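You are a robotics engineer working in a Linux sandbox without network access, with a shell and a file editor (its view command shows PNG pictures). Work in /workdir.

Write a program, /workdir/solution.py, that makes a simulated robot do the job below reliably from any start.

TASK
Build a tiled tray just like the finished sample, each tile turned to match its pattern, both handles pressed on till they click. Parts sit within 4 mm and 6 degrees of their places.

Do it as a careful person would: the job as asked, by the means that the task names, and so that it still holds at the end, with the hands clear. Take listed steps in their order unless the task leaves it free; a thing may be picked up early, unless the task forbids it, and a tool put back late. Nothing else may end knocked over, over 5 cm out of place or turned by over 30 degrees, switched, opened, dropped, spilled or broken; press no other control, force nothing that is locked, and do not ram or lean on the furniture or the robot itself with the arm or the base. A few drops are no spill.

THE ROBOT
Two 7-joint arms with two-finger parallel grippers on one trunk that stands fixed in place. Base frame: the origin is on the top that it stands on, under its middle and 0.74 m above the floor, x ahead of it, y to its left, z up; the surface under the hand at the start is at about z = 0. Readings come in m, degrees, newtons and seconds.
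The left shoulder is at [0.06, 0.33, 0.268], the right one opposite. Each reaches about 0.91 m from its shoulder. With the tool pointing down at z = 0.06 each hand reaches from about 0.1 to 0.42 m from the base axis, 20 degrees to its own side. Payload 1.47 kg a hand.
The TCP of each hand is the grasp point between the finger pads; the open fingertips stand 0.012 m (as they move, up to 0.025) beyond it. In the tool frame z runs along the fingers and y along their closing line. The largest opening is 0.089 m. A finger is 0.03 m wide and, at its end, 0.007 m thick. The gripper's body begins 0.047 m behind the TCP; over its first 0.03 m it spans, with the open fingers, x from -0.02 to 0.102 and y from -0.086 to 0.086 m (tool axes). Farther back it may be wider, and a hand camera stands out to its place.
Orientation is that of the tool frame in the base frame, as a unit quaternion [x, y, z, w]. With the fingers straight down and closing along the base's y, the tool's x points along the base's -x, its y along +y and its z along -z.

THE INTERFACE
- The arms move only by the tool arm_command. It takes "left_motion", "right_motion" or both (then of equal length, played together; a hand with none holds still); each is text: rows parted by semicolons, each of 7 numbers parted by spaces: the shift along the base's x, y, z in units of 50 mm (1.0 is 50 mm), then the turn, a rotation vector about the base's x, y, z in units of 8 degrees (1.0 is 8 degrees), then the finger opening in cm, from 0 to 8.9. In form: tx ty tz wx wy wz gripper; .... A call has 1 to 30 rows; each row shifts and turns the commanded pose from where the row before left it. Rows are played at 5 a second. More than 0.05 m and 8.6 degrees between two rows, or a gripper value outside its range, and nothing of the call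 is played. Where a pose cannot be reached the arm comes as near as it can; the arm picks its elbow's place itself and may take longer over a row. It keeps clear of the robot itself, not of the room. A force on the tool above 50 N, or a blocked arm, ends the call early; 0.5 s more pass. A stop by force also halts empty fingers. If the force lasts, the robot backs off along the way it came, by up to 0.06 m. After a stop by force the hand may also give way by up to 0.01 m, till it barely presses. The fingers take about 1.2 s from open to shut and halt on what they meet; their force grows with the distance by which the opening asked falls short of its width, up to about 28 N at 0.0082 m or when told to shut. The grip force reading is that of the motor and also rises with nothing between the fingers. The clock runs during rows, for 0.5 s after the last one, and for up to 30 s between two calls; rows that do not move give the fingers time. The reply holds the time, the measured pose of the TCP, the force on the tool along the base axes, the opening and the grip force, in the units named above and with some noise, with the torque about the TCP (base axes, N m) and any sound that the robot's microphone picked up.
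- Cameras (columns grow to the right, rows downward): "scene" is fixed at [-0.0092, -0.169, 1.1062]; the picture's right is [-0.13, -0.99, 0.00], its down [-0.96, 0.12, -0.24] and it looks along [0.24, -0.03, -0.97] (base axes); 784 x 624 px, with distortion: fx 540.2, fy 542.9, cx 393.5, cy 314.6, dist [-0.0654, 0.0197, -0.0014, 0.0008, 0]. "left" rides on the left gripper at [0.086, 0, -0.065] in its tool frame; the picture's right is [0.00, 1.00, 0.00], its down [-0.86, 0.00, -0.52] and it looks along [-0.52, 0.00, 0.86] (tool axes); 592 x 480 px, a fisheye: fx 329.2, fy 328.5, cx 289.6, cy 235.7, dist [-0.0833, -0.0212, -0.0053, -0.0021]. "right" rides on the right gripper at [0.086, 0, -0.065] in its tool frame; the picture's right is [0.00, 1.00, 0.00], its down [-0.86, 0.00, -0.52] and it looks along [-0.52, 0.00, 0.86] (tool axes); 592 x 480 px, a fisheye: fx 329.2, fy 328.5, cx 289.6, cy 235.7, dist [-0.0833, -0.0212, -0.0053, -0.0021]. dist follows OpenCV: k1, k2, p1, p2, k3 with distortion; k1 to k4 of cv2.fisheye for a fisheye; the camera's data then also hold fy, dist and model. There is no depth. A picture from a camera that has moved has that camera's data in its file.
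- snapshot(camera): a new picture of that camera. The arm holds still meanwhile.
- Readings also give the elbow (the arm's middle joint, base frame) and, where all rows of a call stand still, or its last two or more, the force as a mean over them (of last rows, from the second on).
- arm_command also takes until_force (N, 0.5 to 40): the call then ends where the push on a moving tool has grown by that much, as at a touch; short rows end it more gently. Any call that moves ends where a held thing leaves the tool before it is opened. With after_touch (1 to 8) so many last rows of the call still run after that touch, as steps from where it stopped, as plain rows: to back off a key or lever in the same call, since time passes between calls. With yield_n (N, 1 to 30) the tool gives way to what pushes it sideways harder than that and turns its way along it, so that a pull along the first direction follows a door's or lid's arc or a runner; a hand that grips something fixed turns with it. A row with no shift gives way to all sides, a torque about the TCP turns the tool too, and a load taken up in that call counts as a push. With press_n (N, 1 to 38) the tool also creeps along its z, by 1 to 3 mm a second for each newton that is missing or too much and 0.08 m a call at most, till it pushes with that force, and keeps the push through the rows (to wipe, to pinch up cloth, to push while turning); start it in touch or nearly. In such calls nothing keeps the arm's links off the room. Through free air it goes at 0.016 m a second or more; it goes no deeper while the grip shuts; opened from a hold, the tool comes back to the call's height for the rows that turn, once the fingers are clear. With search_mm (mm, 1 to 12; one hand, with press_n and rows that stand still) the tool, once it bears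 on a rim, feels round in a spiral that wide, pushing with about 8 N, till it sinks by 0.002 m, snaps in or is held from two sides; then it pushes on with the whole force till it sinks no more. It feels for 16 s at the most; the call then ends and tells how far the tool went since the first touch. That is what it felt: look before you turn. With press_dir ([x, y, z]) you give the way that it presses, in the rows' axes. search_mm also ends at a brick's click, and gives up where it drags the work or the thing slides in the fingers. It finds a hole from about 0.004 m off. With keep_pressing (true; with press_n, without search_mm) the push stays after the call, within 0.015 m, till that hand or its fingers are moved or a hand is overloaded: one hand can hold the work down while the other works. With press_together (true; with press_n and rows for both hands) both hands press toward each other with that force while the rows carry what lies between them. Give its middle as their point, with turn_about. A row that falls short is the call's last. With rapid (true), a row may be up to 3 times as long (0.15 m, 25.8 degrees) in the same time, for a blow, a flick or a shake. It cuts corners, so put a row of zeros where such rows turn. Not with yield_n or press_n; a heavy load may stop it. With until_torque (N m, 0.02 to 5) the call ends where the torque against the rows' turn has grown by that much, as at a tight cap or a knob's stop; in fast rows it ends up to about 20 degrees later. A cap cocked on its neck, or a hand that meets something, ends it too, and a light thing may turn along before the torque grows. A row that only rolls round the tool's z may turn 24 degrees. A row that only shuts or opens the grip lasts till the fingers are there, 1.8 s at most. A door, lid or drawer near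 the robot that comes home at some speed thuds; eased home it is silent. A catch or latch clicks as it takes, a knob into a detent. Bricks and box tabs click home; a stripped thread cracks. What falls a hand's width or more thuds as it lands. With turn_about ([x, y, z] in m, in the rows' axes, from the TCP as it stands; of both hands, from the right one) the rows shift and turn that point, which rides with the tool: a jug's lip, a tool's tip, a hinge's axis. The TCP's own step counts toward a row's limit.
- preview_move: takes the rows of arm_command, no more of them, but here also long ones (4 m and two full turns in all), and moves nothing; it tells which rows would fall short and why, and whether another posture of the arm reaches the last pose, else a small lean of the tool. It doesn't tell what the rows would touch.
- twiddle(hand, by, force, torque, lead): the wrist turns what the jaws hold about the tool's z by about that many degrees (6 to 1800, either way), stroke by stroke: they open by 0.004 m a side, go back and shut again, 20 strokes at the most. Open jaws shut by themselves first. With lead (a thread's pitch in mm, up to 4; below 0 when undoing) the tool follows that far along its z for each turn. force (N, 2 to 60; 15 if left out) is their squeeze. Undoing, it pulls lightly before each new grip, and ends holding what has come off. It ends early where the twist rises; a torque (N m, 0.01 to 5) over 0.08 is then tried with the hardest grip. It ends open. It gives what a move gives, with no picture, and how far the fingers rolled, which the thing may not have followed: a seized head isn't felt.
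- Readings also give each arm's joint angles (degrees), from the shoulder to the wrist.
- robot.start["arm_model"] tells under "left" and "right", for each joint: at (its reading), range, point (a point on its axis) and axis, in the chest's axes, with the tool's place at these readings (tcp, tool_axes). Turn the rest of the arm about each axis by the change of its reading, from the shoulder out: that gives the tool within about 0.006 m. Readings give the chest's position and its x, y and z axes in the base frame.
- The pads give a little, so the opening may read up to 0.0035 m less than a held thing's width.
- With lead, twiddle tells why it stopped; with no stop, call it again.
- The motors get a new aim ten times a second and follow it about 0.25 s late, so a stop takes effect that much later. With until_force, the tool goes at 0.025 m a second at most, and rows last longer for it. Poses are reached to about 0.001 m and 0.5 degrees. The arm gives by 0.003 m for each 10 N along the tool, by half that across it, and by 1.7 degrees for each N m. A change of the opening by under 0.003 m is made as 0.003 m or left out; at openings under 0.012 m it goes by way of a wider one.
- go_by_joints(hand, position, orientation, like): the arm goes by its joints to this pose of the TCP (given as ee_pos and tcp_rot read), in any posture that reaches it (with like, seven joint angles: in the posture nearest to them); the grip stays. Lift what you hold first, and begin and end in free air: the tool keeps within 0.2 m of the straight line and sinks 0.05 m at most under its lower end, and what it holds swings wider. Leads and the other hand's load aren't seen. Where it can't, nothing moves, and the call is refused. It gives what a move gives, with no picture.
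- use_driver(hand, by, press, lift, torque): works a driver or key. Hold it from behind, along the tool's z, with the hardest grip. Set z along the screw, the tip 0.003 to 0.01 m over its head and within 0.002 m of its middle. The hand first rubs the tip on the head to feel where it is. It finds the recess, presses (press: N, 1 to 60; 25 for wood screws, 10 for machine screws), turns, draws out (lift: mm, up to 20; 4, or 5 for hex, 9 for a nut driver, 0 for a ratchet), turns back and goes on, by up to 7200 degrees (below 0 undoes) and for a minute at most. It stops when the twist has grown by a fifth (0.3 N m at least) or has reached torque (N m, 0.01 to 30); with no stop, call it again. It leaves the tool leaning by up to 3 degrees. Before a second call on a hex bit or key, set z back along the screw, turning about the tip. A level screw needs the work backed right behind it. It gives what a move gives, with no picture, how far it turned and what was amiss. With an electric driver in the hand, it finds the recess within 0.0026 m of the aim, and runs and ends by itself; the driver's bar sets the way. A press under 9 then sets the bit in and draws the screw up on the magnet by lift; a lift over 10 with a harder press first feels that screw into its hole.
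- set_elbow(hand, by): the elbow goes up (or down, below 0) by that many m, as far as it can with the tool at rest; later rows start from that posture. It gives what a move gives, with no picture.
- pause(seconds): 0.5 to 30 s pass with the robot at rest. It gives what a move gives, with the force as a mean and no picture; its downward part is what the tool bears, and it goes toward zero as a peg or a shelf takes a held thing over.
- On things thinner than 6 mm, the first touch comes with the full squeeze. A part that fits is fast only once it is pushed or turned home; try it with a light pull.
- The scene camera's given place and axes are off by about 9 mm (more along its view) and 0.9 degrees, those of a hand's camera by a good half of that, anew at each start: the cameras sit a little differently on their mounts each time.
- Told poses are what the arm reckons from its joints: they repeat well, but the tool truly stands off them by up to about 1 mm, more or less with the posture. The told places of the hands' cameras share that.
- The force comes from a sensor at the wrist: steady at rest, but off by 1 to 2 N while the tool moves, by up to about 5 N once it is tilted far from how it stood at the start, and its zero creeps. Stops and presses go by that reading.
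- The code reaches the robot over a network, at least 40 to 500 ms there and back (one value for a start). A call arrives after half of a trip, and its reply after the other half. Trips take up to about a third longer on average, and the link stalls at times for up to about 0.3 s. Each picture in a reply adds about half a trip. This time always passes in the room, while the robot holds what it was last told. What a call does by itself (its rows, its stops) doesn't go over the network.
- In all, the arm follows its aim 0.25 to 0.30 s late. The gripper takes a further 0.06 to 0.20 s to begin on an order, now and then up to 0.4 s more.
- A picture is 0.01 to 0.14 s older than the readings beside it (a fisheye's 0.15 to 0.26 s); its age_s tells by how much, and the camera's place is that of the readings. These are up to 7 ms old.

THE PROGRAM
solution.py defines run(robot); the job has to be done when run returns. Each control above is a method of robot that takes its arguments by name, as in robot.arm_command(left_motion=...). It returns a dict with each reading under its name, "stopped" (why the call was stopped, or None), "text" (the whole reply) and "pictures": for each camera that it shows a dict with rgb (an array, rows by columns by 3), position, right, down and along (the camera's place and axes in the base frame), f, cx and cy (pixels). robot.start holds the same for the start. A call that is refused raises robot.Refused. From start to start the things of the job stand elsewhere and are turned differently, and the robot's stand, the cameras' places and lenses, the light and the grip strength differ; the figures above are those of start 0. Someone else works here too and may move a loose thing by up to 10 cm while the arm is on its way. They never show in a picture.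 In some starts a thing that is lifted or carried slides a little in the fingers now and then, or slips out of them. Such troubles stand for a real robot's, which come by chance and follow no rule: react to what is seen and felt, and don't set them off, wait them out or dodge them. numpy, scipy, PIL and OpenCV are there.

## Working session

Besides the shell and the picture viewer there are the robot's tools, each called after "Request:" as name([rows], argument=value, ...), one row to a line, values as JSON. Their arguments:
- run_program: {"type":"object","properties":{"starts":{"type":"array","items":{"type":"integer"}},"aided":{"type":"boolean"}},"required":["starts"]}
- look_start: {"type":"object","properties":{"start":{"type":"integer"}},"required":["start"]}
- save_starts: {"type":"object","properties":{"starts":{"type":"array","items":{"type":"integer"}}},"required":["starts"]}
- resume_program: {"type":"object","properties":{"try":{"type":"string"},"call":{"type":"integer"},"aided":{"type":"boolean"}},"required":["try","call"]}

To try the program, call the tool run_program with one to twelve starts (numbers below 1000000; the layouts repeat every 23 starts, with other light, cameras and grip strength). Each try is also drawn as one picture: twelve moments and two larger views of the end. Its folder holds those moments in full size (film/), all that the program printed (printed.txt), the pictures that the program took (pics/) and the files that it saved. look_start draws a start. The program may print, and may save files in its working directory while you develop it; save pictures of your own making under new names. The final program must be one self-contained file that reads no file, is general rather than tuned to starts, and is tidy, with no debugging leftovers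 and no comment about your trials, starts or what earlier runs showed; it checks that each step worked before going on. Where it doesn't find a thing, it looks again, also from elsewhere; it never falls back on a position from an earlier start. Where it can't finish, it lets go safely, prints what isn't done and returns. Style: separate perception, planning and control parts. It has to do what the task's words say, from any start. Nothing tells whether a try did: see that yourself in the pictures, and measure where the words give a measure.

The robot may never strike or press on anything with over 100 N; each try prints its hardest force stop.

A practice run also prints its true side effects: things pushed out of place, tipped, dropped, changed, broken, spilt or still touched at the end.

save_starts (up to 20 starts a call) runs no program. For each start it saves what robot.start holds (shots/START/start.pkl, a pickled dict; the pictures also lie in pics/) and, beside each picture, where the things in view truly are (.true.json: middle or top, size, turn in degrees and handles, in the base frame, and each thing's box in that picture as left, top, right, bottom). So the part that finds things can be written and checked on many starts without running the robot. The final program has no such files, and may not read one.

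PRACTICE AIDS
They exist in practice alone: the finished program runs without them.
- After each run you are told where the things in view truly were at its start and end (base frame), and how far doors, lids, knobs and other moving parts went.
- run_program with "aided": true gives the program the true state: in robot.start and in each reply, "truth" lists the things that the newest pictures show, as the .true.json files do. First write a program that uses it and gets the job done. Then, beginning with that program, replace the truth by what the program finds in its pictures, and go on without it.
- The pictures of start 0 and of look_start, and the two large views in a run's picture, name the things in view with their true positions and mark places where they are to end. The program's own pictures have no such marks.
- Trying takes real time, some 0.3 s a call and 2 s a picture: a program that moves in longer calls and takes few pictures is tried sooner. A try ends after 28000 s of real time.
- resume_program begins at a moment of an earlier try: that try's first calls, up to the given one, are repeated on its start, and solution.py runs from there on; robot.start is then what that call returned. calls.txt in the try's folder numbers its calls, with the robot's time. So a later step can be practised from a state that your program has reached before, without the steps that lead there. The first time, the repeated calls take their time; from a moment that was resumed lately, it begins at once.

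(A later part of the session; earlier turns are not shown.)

```bash
cd /workdir && cat src/h_build.py; cat dev.py exp1.py exp2.py tb.sh
```

```text
# ======================================================================================
# Control: the steps of the job
# ======================================================================================

FINGER_THICKNESS = 7 * MM
ROW_END = 99 * MM       # where the outer edge of a row is pushed to
MAX_SETBACKS = 25


class Builder:
    def __init__(self, cell):
        self.cell = cell
        self.chance = np.random.default_rng(0)
        self.setbacks = 0
        self.fresh_setbacks = 0     # since a part was last mounted
        self.clicked = []

    def hands_for(self, kind):
        """The hands to try, the one nearer to the rack first for tiles."""
        cell = self.cell
        return [cell.left, cell.right] if kind in TILES and cell.rack.pose[1, 3] > 0.15 else [cell.right, cell.left]

    def plan(self, hand, options, opening):
        """The best of some ways; after setbacks, chance has a say so that the same one is not tried again and again."""
        for option in options:
            option.cost += self.chance.uniform(0, 0.6 * min(self.fresh_setbacks, 5))
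        return self.cell.plan(hand, options, opening) if options else None

    # ---- taking and leaving

    def plan_pick(self, hand, parts, slant, grip_costs):
        options = [option for part in parts for option in pick_options(part, slant, grip_costs, self.cell.parts())]
        return self.plan(hand, options, max((option.opening for option in options), default=0))

    def come_down(self, hand, goal):
        hand.move(raised(goal, LIFT - 0.012), raised(goal, 0.022))
        if hand.feel(goal, 4 * MM, 4) > 2 * MM:
            raise Trouble("the fingers met something on their way down")

    def pick(self, hand, reach):
        cell, part = self.cell, reach.part
        cell.use(hand)
        hand.open_to(reach.opening)
        cell.travel_to(hand, reach.posture)
        views = [hand.look()]
        seen, match = fit_loose(views, part, cell.scenery())
        if match < good_match(part.kind):
            seen, match = fit_loose([cell.look_at(hand, part.pose[:3, 3], 0.2, views)], part, cell.scenery())
            if match < good_match(part.kind):
                raise Trouble(f"a {part.kind.name} is no longer where it was")
            cell.travel_to(hand, reach.posture)
        part.pose = seen.pose
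        self.come_down(hand, part.pose @ reach.grip.pose)
        cell.loose.remove(part)
        hand.grasp(part, reach.grip.width)
        hand.rise(LIFT)

    def set_down(self, hand, taker):
        """Leaves the held part on a free bit of the bench, upright if it can, where a hand will easily take it."""
        cell = self.cell
        options = set_down_options(hand.held, hand.held_width, taker.arm.base, cell.area, cell.scenery(), cell.tray.bottom)
        options.sort(key=lambda option: option.cost + 3 * norm(option.spot[:2, 3] - hand.tool[:2, 3]))
        batches = (options[first:first + 60] for first in range(0, len(options), 60))
        reach = next(filter(None, (self.plan(hand, batch, hand.held_width + 0.008) for batch in batches)), None)
        if reach is None:
            raise Trouble(f"no free place for a {hand.held.kind.name}")
        _, down, back, away = reach.poses
        cell.travel_to(hand, reach.posture)
        hand.move(raised(down, 0.025))
        hand.feel(raised(down, -MM), 3 * MM, 5)
        part = hand.release(0.008)
        rest = hand.aim @ inverse(down)
        hand.move(rest @ back, step=0.01)
        hand.move(away)
        cell.loose.append(part)
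        views = [cell.look_at(hand, part.pose[:3, 3], 0.22)]
        views.append(cell.look_at(hand, part.pose[:3, 3], 0.22, views))
        upright = Part(part.kind, flat_pose(*part.pose[:3, 3], yaw_of(part.pose))).resting()
        seen, match = fit_loose(views, upright, [other for other in cell.scenery() if other is not part])
        if match < good_match(part.kind) + 0.1:
            raise Trouble(f"a {part.kind.name} did not stay as it was set down")
        part.pose = seen.pose

    def shift_aside(self, parts, taker=None):
        """Moves one of some parts to where it is easy to take."""
        hands = self.hands_for(parts[0].kind)
        for slant, hand in itertools.product(SLANTS, hands):
            reach = self.plan_pick(hand, parts, slant, lambda grip: 0.0)
            if reach:
                self.pick(hand, reach)
                self.cell.measure_held(hand, hand.look())
                return self.set_down(hand, taker or hands[0])
        raise Trouble(f"no hand can take a {parts[0].kind.name}")

    def slide_tray(self, goal):
        """Takes hold of a rail that sits on its pins and slides the tray over the bench."""
        cell, hand, tray = self.cell, self.cell.right, self.cell.tray
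        cell.use(hand)
        options = [option for slot in tray.long_rails if slot.part for slant in SLANTS
                   for option in pick_options(slot.part, slant, lambda grip: 40 * abs(grip.along) - grip.cost, cell.parts())]
        for option in options:
            option.in_tray = inverse(tray.bottom.pose) @ option.poses[1]
            option.poses = [over_the_tray(tray, option.poses[0]), *option.poses, goal @ option.in_tray, raised(goal @ option.in_tray, LIFT)]
        reach = self.plan(hand, options, 0.028)
        if reach is None:
            raise Trouble("the tray cannot be slid to a roomier place")
        hand.open_to(reach.opening)
        cell.travel_to(hand, reach.posture)
        cell.follow_tray(hand)
        self.come_down(hand, tray.bottom.pose @ reach.in_tray)
        hand.open_to(0.006)
        if not hand.grips(reach.grip.width):
            raise Trouble("the tray's rail is not between the fingers")
        start = hand.aim
        way = [blend(tray.bottom.pose, goal, share) @ inverse(tray.bottom.pose) @ start for share in (0.25, 0.5, 0.75, 1)]
        hand.play(way, 5 * MM, until_force=14)
        tray.move(hand.aim @ inverse(start))
        hand.open_to(0.022)
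        hand.rise(LIFT)
        cell.follow_tray(hand, cell.look_at(hand, tray.bottom.pose[:3, 3], 0.22))

    # ---- filling a slot

    def fill(self, slot):
        """Fetches a part and mounts it; or, if none can be mounted as it lies, shifts one to a better place."""
        cell = self.cell
        parts = [part for part in cell.loose if part.kind is slot.kind]
        hands = self.hands_for(slot.kind)

        @functools.lru_cache(None)
        def mounting_cost(hand, grip):
            options = suits_mounting(slot.kind, grip) and mount_options(
                cell.tray, slot, Part(slot.kind, inverse(grip.pose)), grip.width, cell.parts())
            reach = options and best_reach(cell.obstacles(hand), options, hand_spheres(grip.width + 0.006))
            return reach.cost if reach else None

        for slant, hand in itertools.product(SLANTS, hands):
            reach = self.plan_pick(hand, parts, slant, functools.partial(mounting_cost, hand))
            if reach:
                self.pick(hand, reach)
                self.mount(hand, slot)
                self.fresh_setbacks = 0
                return
        for slant, hand in itertools.product(SLANTS, hands):
            if any(mounting_cost(hand, grip) is not None for family in grips_of(slot.kind, slant) for grip in family):
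                return self.shift_aside(parts, hand)
        raise Trouble(f"the place of a {slot.kind.name} cannot be reached")

    def mount(self, hand, slot):
        cell = self.cell
        reach = self.plan(hand, mount_options(cell.tray, slot, hand.held, hand.held_width, cell.parts()), hand.held_width + 0.006)
        if reach is None:
            raise Trouble(f"the {slot.kind.name} cannot be brought to its place")
        cell.travel_to(hand, reach.posture)
        (self.lay_tile if slot.kind in TILES else self.slip_on_pins)(hand, reach.place, reach.poses[:-2])
        hand.release(0.006)
        slot.part = Part(slot.kind, cell.tray.bottom.pose @ slot.start)
        hand.rise(LIFT)
        if slot.kind in TILES:
            hand.move(reach.poses[0])
            views = [hand.look()]
            cell.follow_tray(hand, views[0])
            slot.part = (cell.part_in(slot, views)
                         or cell.part_in(slot, [cell.look_at(hand, slot.part.pose[:3, 3], 0.2, views)]))
            if slot.part is None:
                raise Trouble(f"the {slot.kind.name} does not sit in its place")

    def aim_for(self, hand, place, lookouts):
        """The tool's pose that puts the held part at a place in the tray. The first lookout shows it, the last the tray."""
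        kind = hand.held.kind
        for lookout in lookouts:
            hand.move(lookout)
            view = hand.look()
            if lookout is lookouts[0]:
                slid = self.cell.measure_held(hand, view)
                if slid is None or slid > 12 * MM:
                    raise Trouble(f"the {kind.name} does not sit in the fingers as it should")
        self.cell.follow_tray(hand, view)
        return self.cell.tray.bottom.pose @ place @ inverse(hand.held.pose)

    def lay_tile(self, hand, place, lookouts):
        """Lowers a tile. One that belongs at a rail goes down a little way from it and is slid up to it."""
        tray = self.cell.tray
        side = np.sign(np.round(place[1, 3], 2))
        hemmed_in = any(slot.part and abs(slot.start[0, 3] - place[0, 3]) < 0.03 for slot in tray.rows[2])
        run_up = 0 if hemmed_in else 3 * MM * side
        for spread in np.linspace(-0.4, 1.6, 8).clip(0) * MM:
            goal = raised(self.aim_for(hand, shift(y=self.chance.uniform(-spread, spread) - run_up) @ place, lookouts), 0.3 * MM)
            hand.move(raised(goal, LIFT - 0.012), raised(goal, 0.024))
            if hand.feel(goal, 3 * MM, 3) < 2.5 * MM:
                if run_up:
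                    hand.play([shift(*tray.bottom.pose[:3, 1] * (run_up + 0.8 * MM * side)) @ goal], 2 * MM)
                return
            hand.move(raised(goal, LIFT - 0.012))
        raise Trouble(f"the {hand.held.kind.name} does not go down into its place")

    def slip_on_pins(self, hand, place, lookouts):
        """Lowers a rail or a handle over two pins. If it meets their tops, it looks again and tries a little aside."""
        kind = hand.held.kind
        entry = PIN_TOP - {LONG_RAIL: 0, SHORT_RAIL: 10 * MM, HANDLE: 20 * MM}[kind]
        for spread in np.linspace(-0.2, 1.3, 12).clip(0) * MM:
            along, one_end, other_end = self.chance.uniform(-spread, spread, 3)
            aside = flat_pose(0.7 * along, (one_end + other_end) / 2, 0, (one_end - other_end) / kind.length)
            goal = self.aim_for(hand, place @ aside, lookouts)
            hand.move(raised(goal, LIFT - 0.008), raised(goal, entry + 9 * MM))
            if hand.feel(raised(goal, entry - 6 * MM), MM, 2.5) < 2 * MM and hand.feel(goal, 3 * MM, 5) < 7 * MM:
                return
            hand.move(raised(goal, LIFT - 0.008))
        raise Trouble(f"the {kind.name} does not go onto its pins")

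    # ---- closing the rows

    def measure_tiles(self, hand):
        """Looks down on the tray and fits each tile in it."""
        cell, views, unseen = self.cell, [], self.cell.tray.tiles
        hand.open_to(WIDE_OPEN)
        while unseen and len(views) < 4:
            views.append(cell.look_at(hand, cell.tray.bottom.pose[:3, 3], 0.21, views))
            cell.follow_tray(hand, views[-1])
            fits = {slot: fit_part(views[-1:], slot.part, flat_doubt(4, 3), cell.scenery()) for slot in unseen}
            unseen = [slot for slot, (tile, match) in fits.items() if match < GOOD_TILE_MATCH or not slot.holds(cell.tray.local(tile))]
            for slot in set(fits) - set(unseen):
                slot.part.pose = fits[slot][0].pose
        if unseen:
            raise Trouble("a tile in the tray is not where it was")

    def push_row(self, hand, row, outward):
        """Pushes the end of a row inward with the back of the shut fingers."""
        cell, tray = self.cell, self.cell.tray
        edge = tray.row_end(row, outward)

        def poses(yaw):
            start, end = (tray.bottom.pose @ tool_pose((outward * (x + FINGER_THICKNESS), row[0].place[1, 3], 2 * MM + fingertip(0)), yaw)
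                          for x in (edge + 5 * MM, ROW_END))
            return [over_the_tray(tray, raised(start, LIFT)), raised(start, LIFT), start, end, raised(blend(end, start, 0.3), LIFT)]

        hand.open_to(0)
        reach = self.plan(hand, [Reach(poses(yaw), yaw=yaw) for yaw in (np.pi / 2, -np.pi / 2)], 0)
        if reach is None:
            raise Trouble("the end of a row cannot be reached")
        cell.travel_to(hand, reach.posture)
        cell.follow_tray(hand)
        _, _, start, end, _ = poses(reach.yaw)
        self.come_down(hand, start)
        hand.feel(end, 3 * MM, 5)
        front = outward * apply(inverse(tray.bottom.pose), hand.tool[:3, 3])[0] - FINGER_THICKNESS - 0.025
        for slot in sorted(row, key=lambda slot: -outward * slot.place[0, 3]):
            ahead = min(front - outward * tray.local(slot.part)[0, 3], 0)
            slot.part.pose = tray.bottom.pose @ shift(outward * ahead) @ tray.local(slot.part)
            front = outward * tray.local(slot.part)[0, 3] - 0.05
        clear = blend(hand.aim, start, 0.3)
        hand.move(clear, raised(clear, LIFT))

    def make_room(self, rail):
        """Pushes the rows of tiles out of a short rail's place."""
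        hand, tray, outward = self.cell.right, self.cell.tray, np.sign(rail.place[0, 3])
        self.cell.use(hand)
        for _ in range(4):
            self.measure_tiles(hand)
            rows = [row for row in tray.rows if tray.row_end(row, outward) > ROW_END + 1.8 * MM]
            if not rows:
                return
            for row in rows:
                self.push_row(hand, row, outward)
        raise Trouble("the rows of tiles do not close up")

    # ---- pressing a handle on

    def press_handle(self, slot):
        cell, hand = self.cell, self.cell.right
        cell.use(hand)
        hand.open_to(0)
        for along in (0.042, -0.042):
            def poses(yaw):
                home = cell.tray.bottom.pose @ slot.place @ tool_pose((along, 0, 5 * MM + fingertip(0)), yaw)
                return [over_the_tray(cell.tray, raised(home, 0.03)), raised(home, 0.03), home]

            reach = self.plan(hand, [Reach(poses(yaw), yaw=yaw) for yaw in (np.pi / 2, -np.pi / 2)], 0)
            if reach is None:
                raise Trouble("a handle cannot be reached for pressing")
            cell.travel_to(hand, reach.posture)
            cell.follow_tray(hand)
            _, above, home = poses(reach.yaw)
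            hand.move(above, raised(home, 0.014))
            for force in (5, 10, 10, 10):
                hand.feel(raised(home, -0.013), MM, force)
                note("press", force, (hand.tool[2, 3] - home[2, 3]) / MM, hand.reading("contact_force"), hand.readings["text"][-200:])
            hand.move(above)
        self.clicked.append(slot)

    # ---- the whole job

    def advance(self):
        """Does the next thing that the tray needs. Tells whether there was one."""
        cell, tray = self.cell, self.cell.tray
        empty = [slot for slot in tray.slots if slot.part is None]
        unpressed = [slot for slot in tray.handles if slot.part and slot not in self.clicked]
        if not empty and not unpressed:
            return False
        rails = sorted((slot for slot in tray.long_rails if slot.part is None), key=lambda slot: cramping(
            apply(tray.bottom.pose @ slot.place, np.outer((-0.03, 0.03), X)), cell.fixtures))
        roomier = len(rails) < 2 and roomier_place(tray.bottom, cell.fixtures, cell.rack, cell.loose)
        strays = [part for part in cell.loose if in_the_way([tray.bottom.pose], part, 0.002 if roomier or rails else 0.024)]
        if strays:
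            self.shift_aside(strays)
        elif roomier:
            goal, blockers = roomier
            self.shift_aside(blockers) if blockers else self.slide_tray(goal)
        elif rails:
            self.fill(rails[0])
        elif unpressed:
            self.press_handle(unpressed[0])
        else:
            if empty[0] in tray.short_rails:
                self.make_room(empty[0])
            self.fill(empty[0])
        return True

    def free_hands(self):
        for hand in self.cell.hands:
            if hand.tool[2, 3] < 0.09:
                if not hand.held:
                    hand.open_to(min(hand.width + 0.004, WIDE_OPEN))
                hand.rise(0.1 - hand.tool[2, 3])
            if hand.held:
                self.set_down(hand, hand)

    def recover(self):
        """Frees the hands and finds out how things stand."""
        self.free_hands()
        if self.cell.tray is None:
            self.cell.find_rack()
        self.cell.survey()

    def build(self):
        """Works on till the tray is done or there have been too many setbacks."""
        unsure = True
        while self.setbacks < MAX_SETBACKS:
            try:
                if unsure:
                    self.recover()
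                    unsure = False
                if not self.advance():
                    return
            except Exception as trouble:
                print("Trying again:", trouble)
                self.setbacks, self.fresh_setbacks, unsure = self.setbacks + 1, self.fresh_setbacks + 1, True


def run(robot):
    cell = Cell(robot)
    Builder(cell).build()
    for hand in cell.hands:
        cell.travel_to(hand, cell.parking_of(hand))

# ---- development wrapper ----
import pickle, time, traceback, sys, builtins
np.set_printoptions(precision=2, suppress=True, linewidth=170)
_LOG = []
def note(*a): _LOG.append(' '.join(str(x) for x in a))
def print(*a):
    if a and not isinstance(a[-1], Trouble) and isinstance(a[-1], Exception): a = a + (traceback.format_exc(),)
    note('>>>', *a); builtins.print('#%d' % (len(_REC.log) - 1), *a)
def _show(p): return '%s %s y%.2f t%.1f' % (p.kind.name, p.pose[:3, 3] * 1000, yaw_of(p.pose) / DEG, tilt_of(p.pose) / DEG)
class Recorder:
    def __init__(s, robot):
        s.robot, s.start, s.Refused, s.log, s.pics = robot, robot.start, robot.Refused, [], 0
        s.keep('start', {}, robot.start)
    def keep(s, name, kw, r):
        if not isinstance(r, str):
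            r = dict(r); r['pictures'] = {c: {k: v for k, v in p.items() if k != 'rgb'} for c, p in (r.get('pictures') or {}).items()}
        s.log.append((name, kw, r))
    def __getattr__(s, name):
        def call(**kw):
            try: r = getattr(s.robot, name)(**kw)
            except s.Refused as e:
                s.keep(name, kw, str(e)); note('   #%d %s REFUSED %s' % (len(s.log) - 1, name, e), np.round(kw.get('like', 0))); raise
            s.keep(name, kw, r)
            h = kw.get('hand') or ('left' if 'left_motion' in kw else 'right')
            if name != 'snapshot':
                q = np.array(r[h + '_joint angles'])
                more = (' offlike %.0f' % abs(q - kw['like']).max()) if 'like' in kw else ' ' + str({k: v for k, v in kw.items() if 'motion' not in k} or '')
                extra = {k: v for k, v in r.items() if not k.startswith(('left', 'right', 'chest', 'stopped', 'hardest', 'stops so')) and k not in ('t', 'text', 'pictures', 'truth')}
                note('   #%d t%.0f %s %s p%s q%s F%s w%.1f/%.0f%s %s %s' % (len(s.log) - 1, r['t'], name[:3], h[0], (np.array(r[h + '_ee_pos']) * 1000).round(1), q.round().astype(int), r[h + '_contact_force'], r[h + '_gripper_width'] * 1000, r[h + '_gripper_force'], more, (r['stopped'] or '')[:150].replace('the force on the tool changed by as much as was asked; the commanded pose now lies on the row', 'TOUCH|').split('|')[0], extra or ''))
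            else: s.pics += 1; note('   #%d snap %d' % (len(s.log) - 1, s.pics))
            return r
        return call
def _trace(owner, name, after=None, before=None):
    f = owner[name] if isinstance(owner, dict) else getattr(owner, name)
    def g(*a, **k):
        caller = sys._getframe(1).f_code.co_name
        if before: note(name.upper(), before(*a, **k))
        r = f(*a, **k)
        if after:
            t = after(caller, r, *a, **k)
            if t: note('      ', name, '<' + caller, t)
        return r
    owner.__setitem__(name, g) if isinstance(owner, dict) else setattr(owner, name, g)
_G = globals()
_trace(_G, 'fit_part', lambda c, r, v, p, *a: c in ('part_in', 'measure_held') and 'm%.2f moved %s %s' % (r[1], (inverse(v[0].tool) @ r[0].pose - inverse(v[0].tool) @ p.pose)[:3, 3] * 1000, v[0].tool[:3, :3].T @ rotvec_of(r[0].pose @ inverse(p.pose)) / DEG))
_trace(_G, 'fit_loose', lambda c, r, v, p, *a: c in ('pick', 'set_down') and 'm%.2f %s moved %s' % (r[1], _show(r[0]), (r[0].pose - p.pose)[:3, 3] * 1000))
_trace(_G, 'fit_outlines', lambda c, r, v, p, *a: c in ('fit_tray',) and 'm%.2f moved %s %.2f' % (r[1], (r[0] @ p[0].pose - p[0].pose)[:3, 3] * 1000, yaw_of(r[0]) / DEG))
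_trace(_G, 'calibrate', lambda c, r, cam, *a: '%s %s %s' % (cam.calibrated, (inverse(NOMINAL_MOUNT) @ cam.mount)[:3, 3] * 1000, rotvec_of(inverse(NOMINAL_MOUNT) @ cam.mount) * 1000))
_trace(Cell, 'take_stock', lambda c, r, s, *a: 'missing %s\n' % r + '\n'.join('          ' + ('loose ' if p in s.loose else '') + _show(p) for p in s.parts()))
_trace(Hand, 'feel', lambda c, r, s, g, *a: '%s %s' % ((s.tool - g)[:3, 3] * 1000, rotvec_of(s.tool @ inverse(g)) / DEG))
_trace(Builder, 'fill', before=lambda s, slot: '%s %s cpu %.0f' % (slot.kind.name, slot.place[:2, 3] * 1000, time.process_time()))
_trace(Builder, 'pick', before=lambda s, h, r: '%s %s cost %.1f tilt %.0f roll %.0f along %.0f open %.0f' % (h.side, _show(r.part), r.cost, tool_tilt(r.poses[0]) / DEG, r.grip.roll / DEG, r.grip.along * 1000, r.opening * 1000))
for _n in ('mount', 'set_down', 'push_row', 'press_handle', 'recover', 'slide_tray', 'shift_aside'): _trace(Builder, _n, before=lambda *a: '')
_trace(Builder, 'measure_tiles', lambda c, r, s, h: '\n' + '\n'.join('        ' + ' '.join('%s%5.1f' % ((s.cell.tray.local(t.part) - t.place)[:2, 3] * 1000, yaw_of(inverse(t.place) @ s.cell.tray.local(t.part)) / DEG) for t in row) for row in s.cell.tray.rows))
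_FITS, _CELLS = [], []
_trace(Cell, '__init__', lambda c, r, s, *a: _CELLS.append(s))
def _pk(ps): return [(p.kind.name, p.pose.copy()) for p in ps]
_look = Hand.look
def _look2(s):
    v = _look(s); v.call = len(_REC.log) - 1; return v
Hand.look = _look2
def _keep(owner, name, what):
    f = getattr(owner, name)
    def g(s, *a, **k):
        _FITS.append((name, len(_REC.log) - 1, dict(what(s, *a, **k), scenery=_pk(s.scenery()), tray=_pk(s.tray.parts()) if s.tray else None)))
        return f(s, *a, **k)
    setattr(owner, name, g)
_keep(Cell, 'fit_tray', lambda s, views, hand=None: dict(views=[v.call for v in views], held=_pk([hand.held]) if hand and hand.held else []))
_keep(Cell, 'measure_held', lambda s, hand, view: dict(views=[view.call], held=_pk([hand.held]), width=hand.held_width))
_keep(Cell, 'take_stock', lambda s, views, earlier: dict(views=[v.call for v in views]))
_run = run
def run(robot):
    global _REC
    _REC = rec = Recorder(robot); t0 = time.process_time()
    try: _run(rec)
    except Exception: print(traceback.format_exc())
    print('cpu %.0f' % (time.process_time() - t0), 'pics', rec.pics)
    pickle.dump((_FITS, {h.side: (h.camera.mount, h.camera.white) for h in _CELLS[0].hands}), open('fits.pkl', 'wb'))
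    if type(robot).__name__ not in ('Replay', 'Mock'):
        pickle.dump(rec.log, open('log.pkl', 'wb')); open('trace.txt', 'w').write('\n'.join(_LOG) + '\n')

# experiment: frame only
def _tray_init(self, bottom, f=Tray.__init__):
    f(self, bottom); self.slots = self.long_rails + self.short_rails + self.handles
Tray.__init__ = _tray_init
Builder.make_room = lambda self, rail: None
MAX_SETBACKS = 5

# experiment: survey only
def _adv(self): return False
Builder.advance = _adv
#!/bin/bash
# tb.sh run [lines]: lines before each trouble
grep -B${2:-4} '^>>> Try' runs/$1/trace.txt | cut -c1-${3:-170}
```

```bash
cd /workdir && ls start0/pics runs runs/010* | head -80; cat mock.py; cat ld.py; cat pins.py; cat t46.py; cat t49.py
```

```text
runs:
003_start15
004_start0
005_start0
005_start10
005_start13
005_start14
005_start16
005_start19
005_start20
005_start21
005_start22
005_start6
005_start7
005_start8
006_start20
007_start14
008_start14
008_start20
008_start22
008_start9
009_start0
009_start14
009_start20
009_start22
009_start7
009_start9
010_start1
010_start11
010_start12
010_start15
010_start2
010_start3
010_start4
010_start5
011_start4
012_start4
013_start12
014_start12

runs/010_start1:
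calls.txt
film
film.png
fits.pkl
log.pkl
pics
printed.txt
solution.py
trace.txt

runs/010_start11:
calls.txt
film
film.png
fits.pkl
log.pkl
pics
printed.txt
solution.py
trace.txt

runs/010_start12:
calls.txt
film
film.png
fits.pkl
log.pkl
pics
printed.txt
solution.py
trace.txt

runs/010_start15:
calls.txt
film
film.png
fits.pkl
log.pkl
pics
"""kinematic stand-in: perception is an oracle.  mock.py STARTS"""
exec(open('/workdir/ld.py').read())
import traceback
WORLDS=pickle.load(open('/workdir/worlds.pkl','rb')); VERB=os.environ.get('V')
def note(*a): pass
class Mock:
    class Refused(Exception): pass
    def __init__(s,n):
        s.start=pickle.load(open(f'/workdir/shots/{n}/start.pkl','rb')); s.n=0; s.out=[]; s.high=0
        s.arm={h:Arm(h,s.start['arm_model'][h]) for h in ('left','right')}; s.q={h:np.array(s.start[h+'_joint angles'])*DEG for h in s.arm}
    def reply(s,h,opening=None):
        s.n+=1; T=s.arm[h].tool_poses(s.q[h]); hand=getattr(s.cell,h)
        r={h+'_ee_pos':T[:3,3],h+'_tcp_rot':Rotation.from_matrix(T[:3,:3]).as_quat(),h+'_joint angles':s.q[h]/DEG,'text':'','stopped':None}
        if hand.held and T[2,3]>s.high: s.high=T[2,3]
        if opening is not None: r[h+'_gripper_width']=hand.held_width if hand.held else .016 if abs(opening-.006)<1e-6 else opening
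        return r
    def go_by_joints(s,hand,position,like,orientation): s.q[hand]=np.array(like)*DEG; return s.reply(hand)
    def arm_command(s,**kw):
        h='left' if 'left_motion' in kw else 'right'; arm=s.arm[h]; T=getattr(s.cell,h).aim.copy()
        for row in kw[h+'_motion'].split(';'):
            r=np.array(row.split(),float); p=T[:3,3]+r[:3]*.05; T=pose(rotvec=r[3:6]*8*DEG)@T; T[:3,3]=p
            q=arm.follow(s.q[h][None],T,2)[-1,0]
            if not np.isfinite(q).all() or not arm.within_range(q,4*DEG): s.out.append('RANGE %s'%(q/DEG).round()); break
            s.q[h]=q
        return s.reply(h,r[6]/100)
class V:
    def __init__(s,hand): s.tool=hand.tool
Hand.look=lambda s:V(s)
fit_loose=lambda v,p,o:(Part(p.kind,p.pose),1.); fit_part=lambda v,p,d,o:(Part(p.kind,p.pose),1.); fit_outlines=lambda *a:(np.eye(4),1.)
bench_colour=lambda v:np.ones(3)
def calibrate(cam,*a): cam.calibrated=True
def find_rack(s):
    ps=unpk(s.world); ry=ps[0].pose[1,3]; s.fixtures,s.rack,s.area=[Part(FIXTURES,shift(y=ry))],ps[0],BENCH_TOP+(0,ry); s.loose=[p for p in ps if p.kind in TILES]
def take_stock(s,v,e):
    if s.tray is None:
        ps=unpk(s.world); s.tray=Tray(ps[1]); s.loose=ps[2:]
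    if len(v)<8: M.out.append('views%d'%len(v))
    return []
Cell.find_rack,Cell.take_stock=find_rack,take_stock
def wrapm(name,f):
    g=getattr(Builder,name)
    def w(s,*a):
        t=f(s,*a); M.out.append(t)
        if VERB: print(t,flush=True)
        return g(s,*a)
    setattr(Builder,name,w)
wrapm('pick',lambda s,h,r:(r.part.kind.name[0].upper() if h.side=='left' else r.part.kind.name[0])+('/%d'%round(tool_tilt(r.poses[0])/DEG) if tool_tilt(r.poses[0])>2*DEG else ''))
wrapm('set_down',lambda *a:'v'); wrapm('slide_tray',lambda s,g:'SLIDE%s'%((g-s.cell.tray.bottom.pose)[:2,3]*100).round()); wrapm('push_row',lambda *a:'>'); wrapm('press_handle',lambda *a:'P')
Builder.press_note=None
_print=print
def print(*a,**k):
    if a and a[0]=='Trying again:':
        M.out.append('!!'+(str(a[1]) if isinstance(a[1],Trouble) else traceback.format_exc())+'!!')
    else: _print(*a,**k)
MAX_SETBACKS=2
def simulate(n,world):
    global M
    M=Mock(n); c=M.cell=Cell(M); c.world=world; t=time.time(); b=Builder(c); b.build()
    print('%2d'%n,'ry %.2f'%c.rack.pose[1,3],' '.join(M.out),'| calls',M.n,'high %.2f'%M.high,'%.0fs'%(time.time()-t),flush=True)
    return c
if __name__=='__main__':
    for n in map(int,sys.argv[1:]): simulate(n,WORLDS[n])
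import glob,os
os.environ.setdefault('OMP_NUM_THREADS','1'); os.environ.setdefault('OPENBLAS_NUM_THREADS','1')
for f in sorted(glob.glob('/workdir/src/[a-h]_*.py')): exec(compile(open(f).read(),f,'exec'))
import pickle,time,json,sys
np.set_printoptions(precision=2,suppress=True,linewidth=180)
def load_pic(path):
    p=json.load(open(path[:-4]+'.json')); p['rgb']=cv2.imread(path)[...,::-1].copy(); return p
def pic_view(path,cam,opening=.0888):
    p=load_pic(path); axes=Rotation.from_matrix(np.array([p['right'],p['down'],p['along']]).T).as_matrix()
    pos=np.array(p['position'])-axes@NOMINAL_MOUNT[:3,:3].T@NOMINAL_MOUNT[:3,3]
    return View(p,cam,pos,opening)
def truth(s):
    th={}
    for c in ('scene','left','right'):
        for t in json.load(open(f'/workdir/shots/{s%23}/pics/000_{c}.true.json'))['things']: th[(t['name'],tuple(t['centre']))]=t
    return list(th.values())
def overlay(view,parts,scale=2,col=(0,255,0)):
    im=cv2.resize(np.ascontiguousarray(view.picture['rgb'][...,::-1]),None,fx=scale,fy=scale,interpolation=cv2.INTER_CUBIC)
    for part in parts:
        eye=apply(inverse(part.pose),view.eye)
        for so in part.kind.solids:
            for a,b in so.outline(eye)[0]:
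                n=int(norm(a-b)/.003)+2; P=view.project(apply(part.pose,np.linspace(a,b,n)))
                for u,v in (P+.5)*scale-.5:
                    if 0<=u<im.shape[1]-1 and 0<=v<im.shape[0]-1: im[int(round(v)),int(round(u))]=col
    return im
import re
def run5_views(s,cam):
    fs=sorted(glob.glob(f'/workdir/runs/005_start{s}/pics/*_right.png'))[1:]
    lines=open(f'/workdir/runs/005_start{s}/printed.txt').read().split('\n')
    ps=[np.array(re.search(r'p\[(.*?)\]',lines[i-1]).group(1).split(),float)/1000 for i,l in enumerate(lines) if 'snap' in l and ' r p[' in lines[i-1]]
    assert len(ps)==len(fs)==16
    return [View(load_pic(f),cam,p,w) for f,p,w in zip(fs,ps,[.0888]*12+[.062,.03,.016,0])]
def survey_data(s):
    cams=pickle.load(open('/workdir/cams.pkl','rb')); cam=Camera(); cam.mount,cam.white,ry=cams[s]
    vs=run5_views(s,cam); return vs[6:12],ry,vs[12:]
def run4_views():
    cam=survey_data(0)[0][0].camera; last=None; vs=[]
    for e in pickle.load(open('/workdir/runs/004_start0/log.pkl','rb')):
        for r in e:
            if not isinstance(r,dict): continue
            if 'right_ee_pos' in r: last=r
            p=r if 'rgb' in r else (r.get('pictures') or {}).get('right')
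            if p and last: vs.append(View(p,cam,last['right_ee_pos'],last['right_gripper_width']))
    return vs
def show(part): return '%-11s %s yaw %7.2f tilt %5.1f'%(part.kind.name,part.pose[:3,3]*1000,yaw_of(part.pose)/DEG,tilt_of(part.pose)/DEG)
def sheet(name,ims,cols=3):
    ims=list(ims)
    while len(ims)%cols: ims.append(ims[0]*0)
    cv2.imwrite('/workdir/view/'+name,np.vstack([np.hstack(ims[i:i+cols]) for i in range(0,len(ims),cols)]),[1,93])
import re
def run_views(d):
    """call number -> view, with the calibrated camera"""
    log=pickle.load(open(d+'/log.pkl','rb')); cams={'left':Camera(),'right':Camera()}; vs={}; last=None
    tr=open(d+'/trace.txt').read(); files=[f for f in sorted(glob.glob(d+'/pics/*.png'),key=lambda f:int(os.path.basename(f).split('_')[0])) if '/000_' not in f]
    for m in re.finditer(r'snap \d+\n\s+calibrate <calibrate True \[(.*?)\] \[(.*?)\]',tr):
        n=int(re.findall(r'#(\d+) snap',tr[:m.start()+8])[-1]); side=log[n][1]['camera']
        cams[side].mount=NOMINAL_MOUNT@pose(*(np.array(g.split(),float)/1000 for g in m.groups()))
    for i,(name,kw,r) in enumerate(log):
        if isinstance(r,str): continue
        if 'right_ee_pos' in r: last=r
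        if name=='snapshot':
            c=kw['camera']; vs[i]=View(load_pic(files.pop(0)),cams[c],last[c+'_ee_pos'],last[c+'_gripper_width'])
    for c in cams.values():
        mine=[v for v in vs.values() if v.camera is c][:7]
        if mine: c.white=bench_colour(mine)
    return vs
KINDS={k.name:k for k in (*TILES,*RAILS,HANDLE,BOARD,RACK,FIXTURES,PEDESTALS)}
def unpk(l): return [Part(KINDS[n],p) for n,p in l]
_RC={}
def load_run(name):
    if name not in _RC:
        d='/workdir/runs/'+name; vs=run_views(d); fits,cams=pickle.load(open(d+'/fits.pkl','rb'))
        log=pickle.load(open(d+'/log.pkl','rb'))
        for i,v in vs.items(): v.camera.mount,v.camera.white=cams[log[i][1]['camera']]
        _RC[name]=vs,fits
    return _RC[name]
class _R: pass
def cell_at(name,call,what):
    """a Cell, a hand and the views as they were at a recorded fit"""
    vs,fits=load_run(name); f=[f for n,c,f in fits if n==what and c==call][0]
    r=_R(); r.start=pickle.load(open('/workdir/shots/0/start.pkl','rb')); c=Cell(r); sc=unpk(f['scenery'])
    c.fixtures=[p for p in sc if p.kind is FIXTURES]; c.rack=[p for p in sc if p.kind is RACK][0]; c.area=BENCH_TOP+(0,c.rack.pose[1,3])
    n=0
    if f['tray']:
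        tp=unpk(f['tray']); c.tray=Tray(tp[0]); n=len(tp)
        for p in tp[1:]: min((s for s in c.tray.slots if s.kind is p.kind),key=lambda s:norm(s.start[:3,3]-c.tray.local(p)[:3,3])).part=p
    c.loose=sc[3+n:]; h=c.right
    if f.get('held'): h.held=unpk(f['held'])[0]; h.held_width=f.get('width',0)
    return c,h,[vs[i] for i in f['views']]
def show_hits(view,parts,others,doubt=None,scale=1.3):
    im=cv2.resize(np.ascontiguousarray(view.picture['rgb'][...,::-1]),None,fx=scale,fy=scale,interpolation=cv2.INTER_CUBIC)
    doubt=doubt or flat_doubt(2,1); others=[o for o in others if o not in parts]
    pr=Profiles([view],parts,others,doubt,doubt.frame_for(parts[0]),3,.0007)
    P=np.vstack([outline_points(view,p,parts,others)[0] for p in parts]); hits=pr.steps[:,abs(pr.offsets)<=1].max(1); lev=pr.leverage().max(1)
    for (u,v),h,w in zip((view.project(P)+.5)*scale-.5,hits,pr.weights): cv2.circle(im,(int(u),int(v)),1+int(w>.5),(int(255*(1-h)),int(255*h),int(255*(1-h))),-1)
    cv2.putText(im,str((hits@pr.leverage()).round(2)),(5,20),0,.6,(0,255,255),2)
    return im
# pins.py RUNS: one line per mounting: the probes
import sys,re
for run in sys.argv[1:]:
    out=''
    for l in open(f'runs/{run}/trace.txt'):
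        if l.startswith('FILL'): kind=l[5:10]
        m=re.match(r'\s+#(\d+)',l)
        if m: c=m.group(1)
        if l.startswith('MOUNT'): out+=f'\n  {kind} #{c}:'
        if 'feel <slip_on' in l or 'feel <lay' in l: out+=' %.1f'%float(l.split('[')[1].split(']')[0].split()[2])
        if l.startswith('>>> Try'): out+=' !'+l[18:48].strip()
    print(run,out)
exec(open('/workdir/ld.py').read())
ims=[]
for a in sys.argv[1:]:
    run,calls=a.split(':'); vs,_=load_run(run)
    for c in calls.split(','):
        im=np.ascontiguousarray(vs[int(c)].picture['rgb'][...,::-1]); cv2.putText(im,run[4:]+':'+c,(5,15),0,.5,(0,255,255),1); ims.append(im)
    _RC.clear()
sheet('a.jpg',ims,3 if len(ims)>4 else 2)
exec(open('/workdir/ld.py').read())
_ls=least_squares; last=[None]
def least_squares(*a,**k):
    last[0]=_ls(*a,**k); return last[0]
for run in sys.argv[1:]:
    _RC.clear(); vs,fits=load_run(run); ks=sorted(vs); tr=open(f'runs/{run}/trace.txt').read()
    n=int(re.findall(r'#(\d+) snap',tr[:tr.index('calibrate <')])[-1]); views=[vs[k] for k in ks if k<=n and vs[k].camera is vs[n].camera]; more=[vs[k] for k in ks if k>n][:3]
    cam=views[0].camera; ry=unpk(fits[0][2]['scenery'])[0].pose[1,3]
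    for use in (views,views+more):
        cam.mount=NOMINAL_MOUNT; calibrate(cam,use,np.array([.33,ry,.017])); J=last[0].jac; sd=np.sqrt(np.diag(np.linalg.inv(J.T@J)))[:7]*.5*1e3
        D=inverse(NOMINAL_MOUNT)@cam.mount; print(run,'ry %.2f'%ry,len(use),D[:3,3]*1e3,rotvec_of(D)*1e3,'sd',sd,'res %.2f'%np.median(norm(last[0].fun[:-7].reshape(-1,2))))
    m=re.findall(r'PICK right (?:long|short).*\n(?:(?!PICK).*\n)*?\s+fit_part <measure_held.*\n\s+fit_part <measure_held m\S+ moved \[(.*?)\] \[(.*?)\]',tr)
    print('     held y, yaw(mrad):',' '.join('%.1f/%.0f'%(float(a.split()[1]),float(b.split()[2])*17.45) for a,b in m[:6]))
```

View /workdir/start0/pics/000_scene.png

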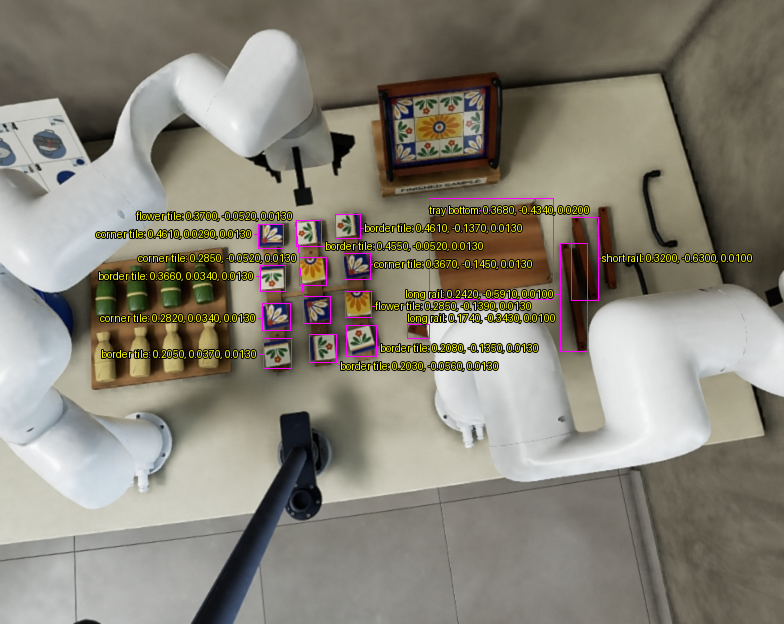

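```bash
cd /workdir && for r in runs/008_* runs/009_* runs/010_*; do echo "$r picks $(grep -c '^PICK' $r/trace.txt) lost $(grep -c 'is not in the' $r/trace.txt)"; done; for r in runs/008_* runs/009_* runs/010_*; do grep -B3 'is not in the' $r/trace.txt | cut -c1-200 | sed "s|^|${r:5} |"; done | head -70
```

```text
runs/008_start14 picks 6 lost 0
runs/008_start20 picks 10 lost 1
runs/008_start22 picks 4 lost 0
runs/008_start9 picks 5 lost 0
runs/009_start0 picks 5 lost 1
runs/009_start14 picks 0 lost 0
runs/009_start20 picks 9 lost 0
runs/009_start22 picks 6 lost 0
runs/009_start7 picks 9 lost 0
runs/009_start9 picks 7 lost 0
runs/010_start1 picks 7 lost 0
runs/010_start11 picks 9 lost 0
runs/010_start12 picks 8 lost 1
runs/010_start15 picks 0 lost 0
runs/010_start2 picks 8 lost 2
runs/010_start3 picks 7 lost 0
runs/010_start4 picks 10 lost 0
runs/010_start5 picks 10 lost 1
008_start20    #274 t426 arm r p[200.8 -65.6  88.2] q[ 65 -18  -3 162  -1  37  66] F[-0.4, 0.2, -0.6] w50.0/25   
008_start20 MOUNT 
008_start20    #275 t429 go_ r p[ 405.8 -419.6   88.2] q[-15  -7   0 150   0  37 -19] F[0.3, -1.4, -0.3] w39.9/0 offlike 5 stopped (right hand): the held thing left the tool; the commanded pose is now the measure
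008_start20 >>> Trying again: a border tile is not in the right hand
009_start0        feel <come_down [ 0.21 -0.01 -0.43] [-0.1   0.22 -0.18]
009_start0    #39 t97 arm r p[ 267.7 -592.    31.3] q[-45   0  -6 157  -1  24 -48] F[-0.4, -0.4, 0.7] w15.9/22   
009_start0    #40 t99 arm r p[ 267.8 -592.4   86.7] q[-45 -11  -6 155  -2  36 -47] F[-0.3, -0.5, -0.2] w6.8/0  stopped in row 4 (right hand): the held thing left the tool; the commanded pose is now the measured 
009_start0 >>> Trying again: a long rail is not in the right hand
010_start12    #217 t320 arm r p[ 430.7 -329.9   87.3] q[  3  -4  -3 148   0  36  90] F[0.0, 0.2, 0.0] w16.0/25   
010_start12 MOUNT 
010_start12    #218 t322 go_ r p[ 308.7 -188.9  102.6] q[ 26 -24   4 163   3  41  91] F[-0.3, -0.3, -1.0] w5.6/0 offlike 20 stopped (right hand): the held thing left the tool; the commanded pose is now the measur
010_start12 >>> Trying again: a short rail is not in the right hand
010_start2        feel <come_down [ 0.35 -0.38 -0.53] [-0.01  0.11  0.09]
010_start2    #37 t79 arm r p[ 391.2 -288.    31.2] q[  5   0   2 157   0  24   6] F[0.4, -0.3, 0.2] w16.0/26   
010_start2    #38 t80 arm r p[ 391.1 -287.3   86.5] q[  5 -11   2 155   1  36   6] F[-0.2, 0.0, -0.2] w5.6/0  stopped in row 4 (right hand): the held thing left the tool; the commanded pose is now the measured o
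010_start2 >>> Trying again: a long rail is not in the right hand
010_start2 --
010_start2    #229 t354 arm r p[ 353.3 -380.    86.1] q[-14 -19   4 162   2  36 -12] F[0.1, -0.2, 0.2] w16.0/25   
010_start2 MOUNT 
010_start2    #230 t356 go_ r p[ 378.7 -250.4  109.7] q[ 10 -16   4 155   0  41 -36] F[0.2, -0.2, 0.4] w6.0/0 offlike 0 stopped (right hand): the held thing left the tool; the commanded pose is now the measured 
010_start2 >>> Trying again: a short rail is not in the right hand
010_start5    #65 t157 arm r p[ 196.9 -499.8   32.1] q[-37 -25 -22 179 -21  26 -41] F[0.0, -0.2, -0.1] w28.1/0 {'until_force': 4}  
010_start5        feel <come_down [-0.04  0.11  0.16] [-0.22 -0.    0.02]
010_start5    #66 t159 arm r p[ 196.9 -499.5   31.8] q[-37 -25 -22 179 -21  26 -41] F[-0.1, 0.0, 0.1] w6.1/0   
010_start5 >>> Trying again: a long rail is not in the right hand
```

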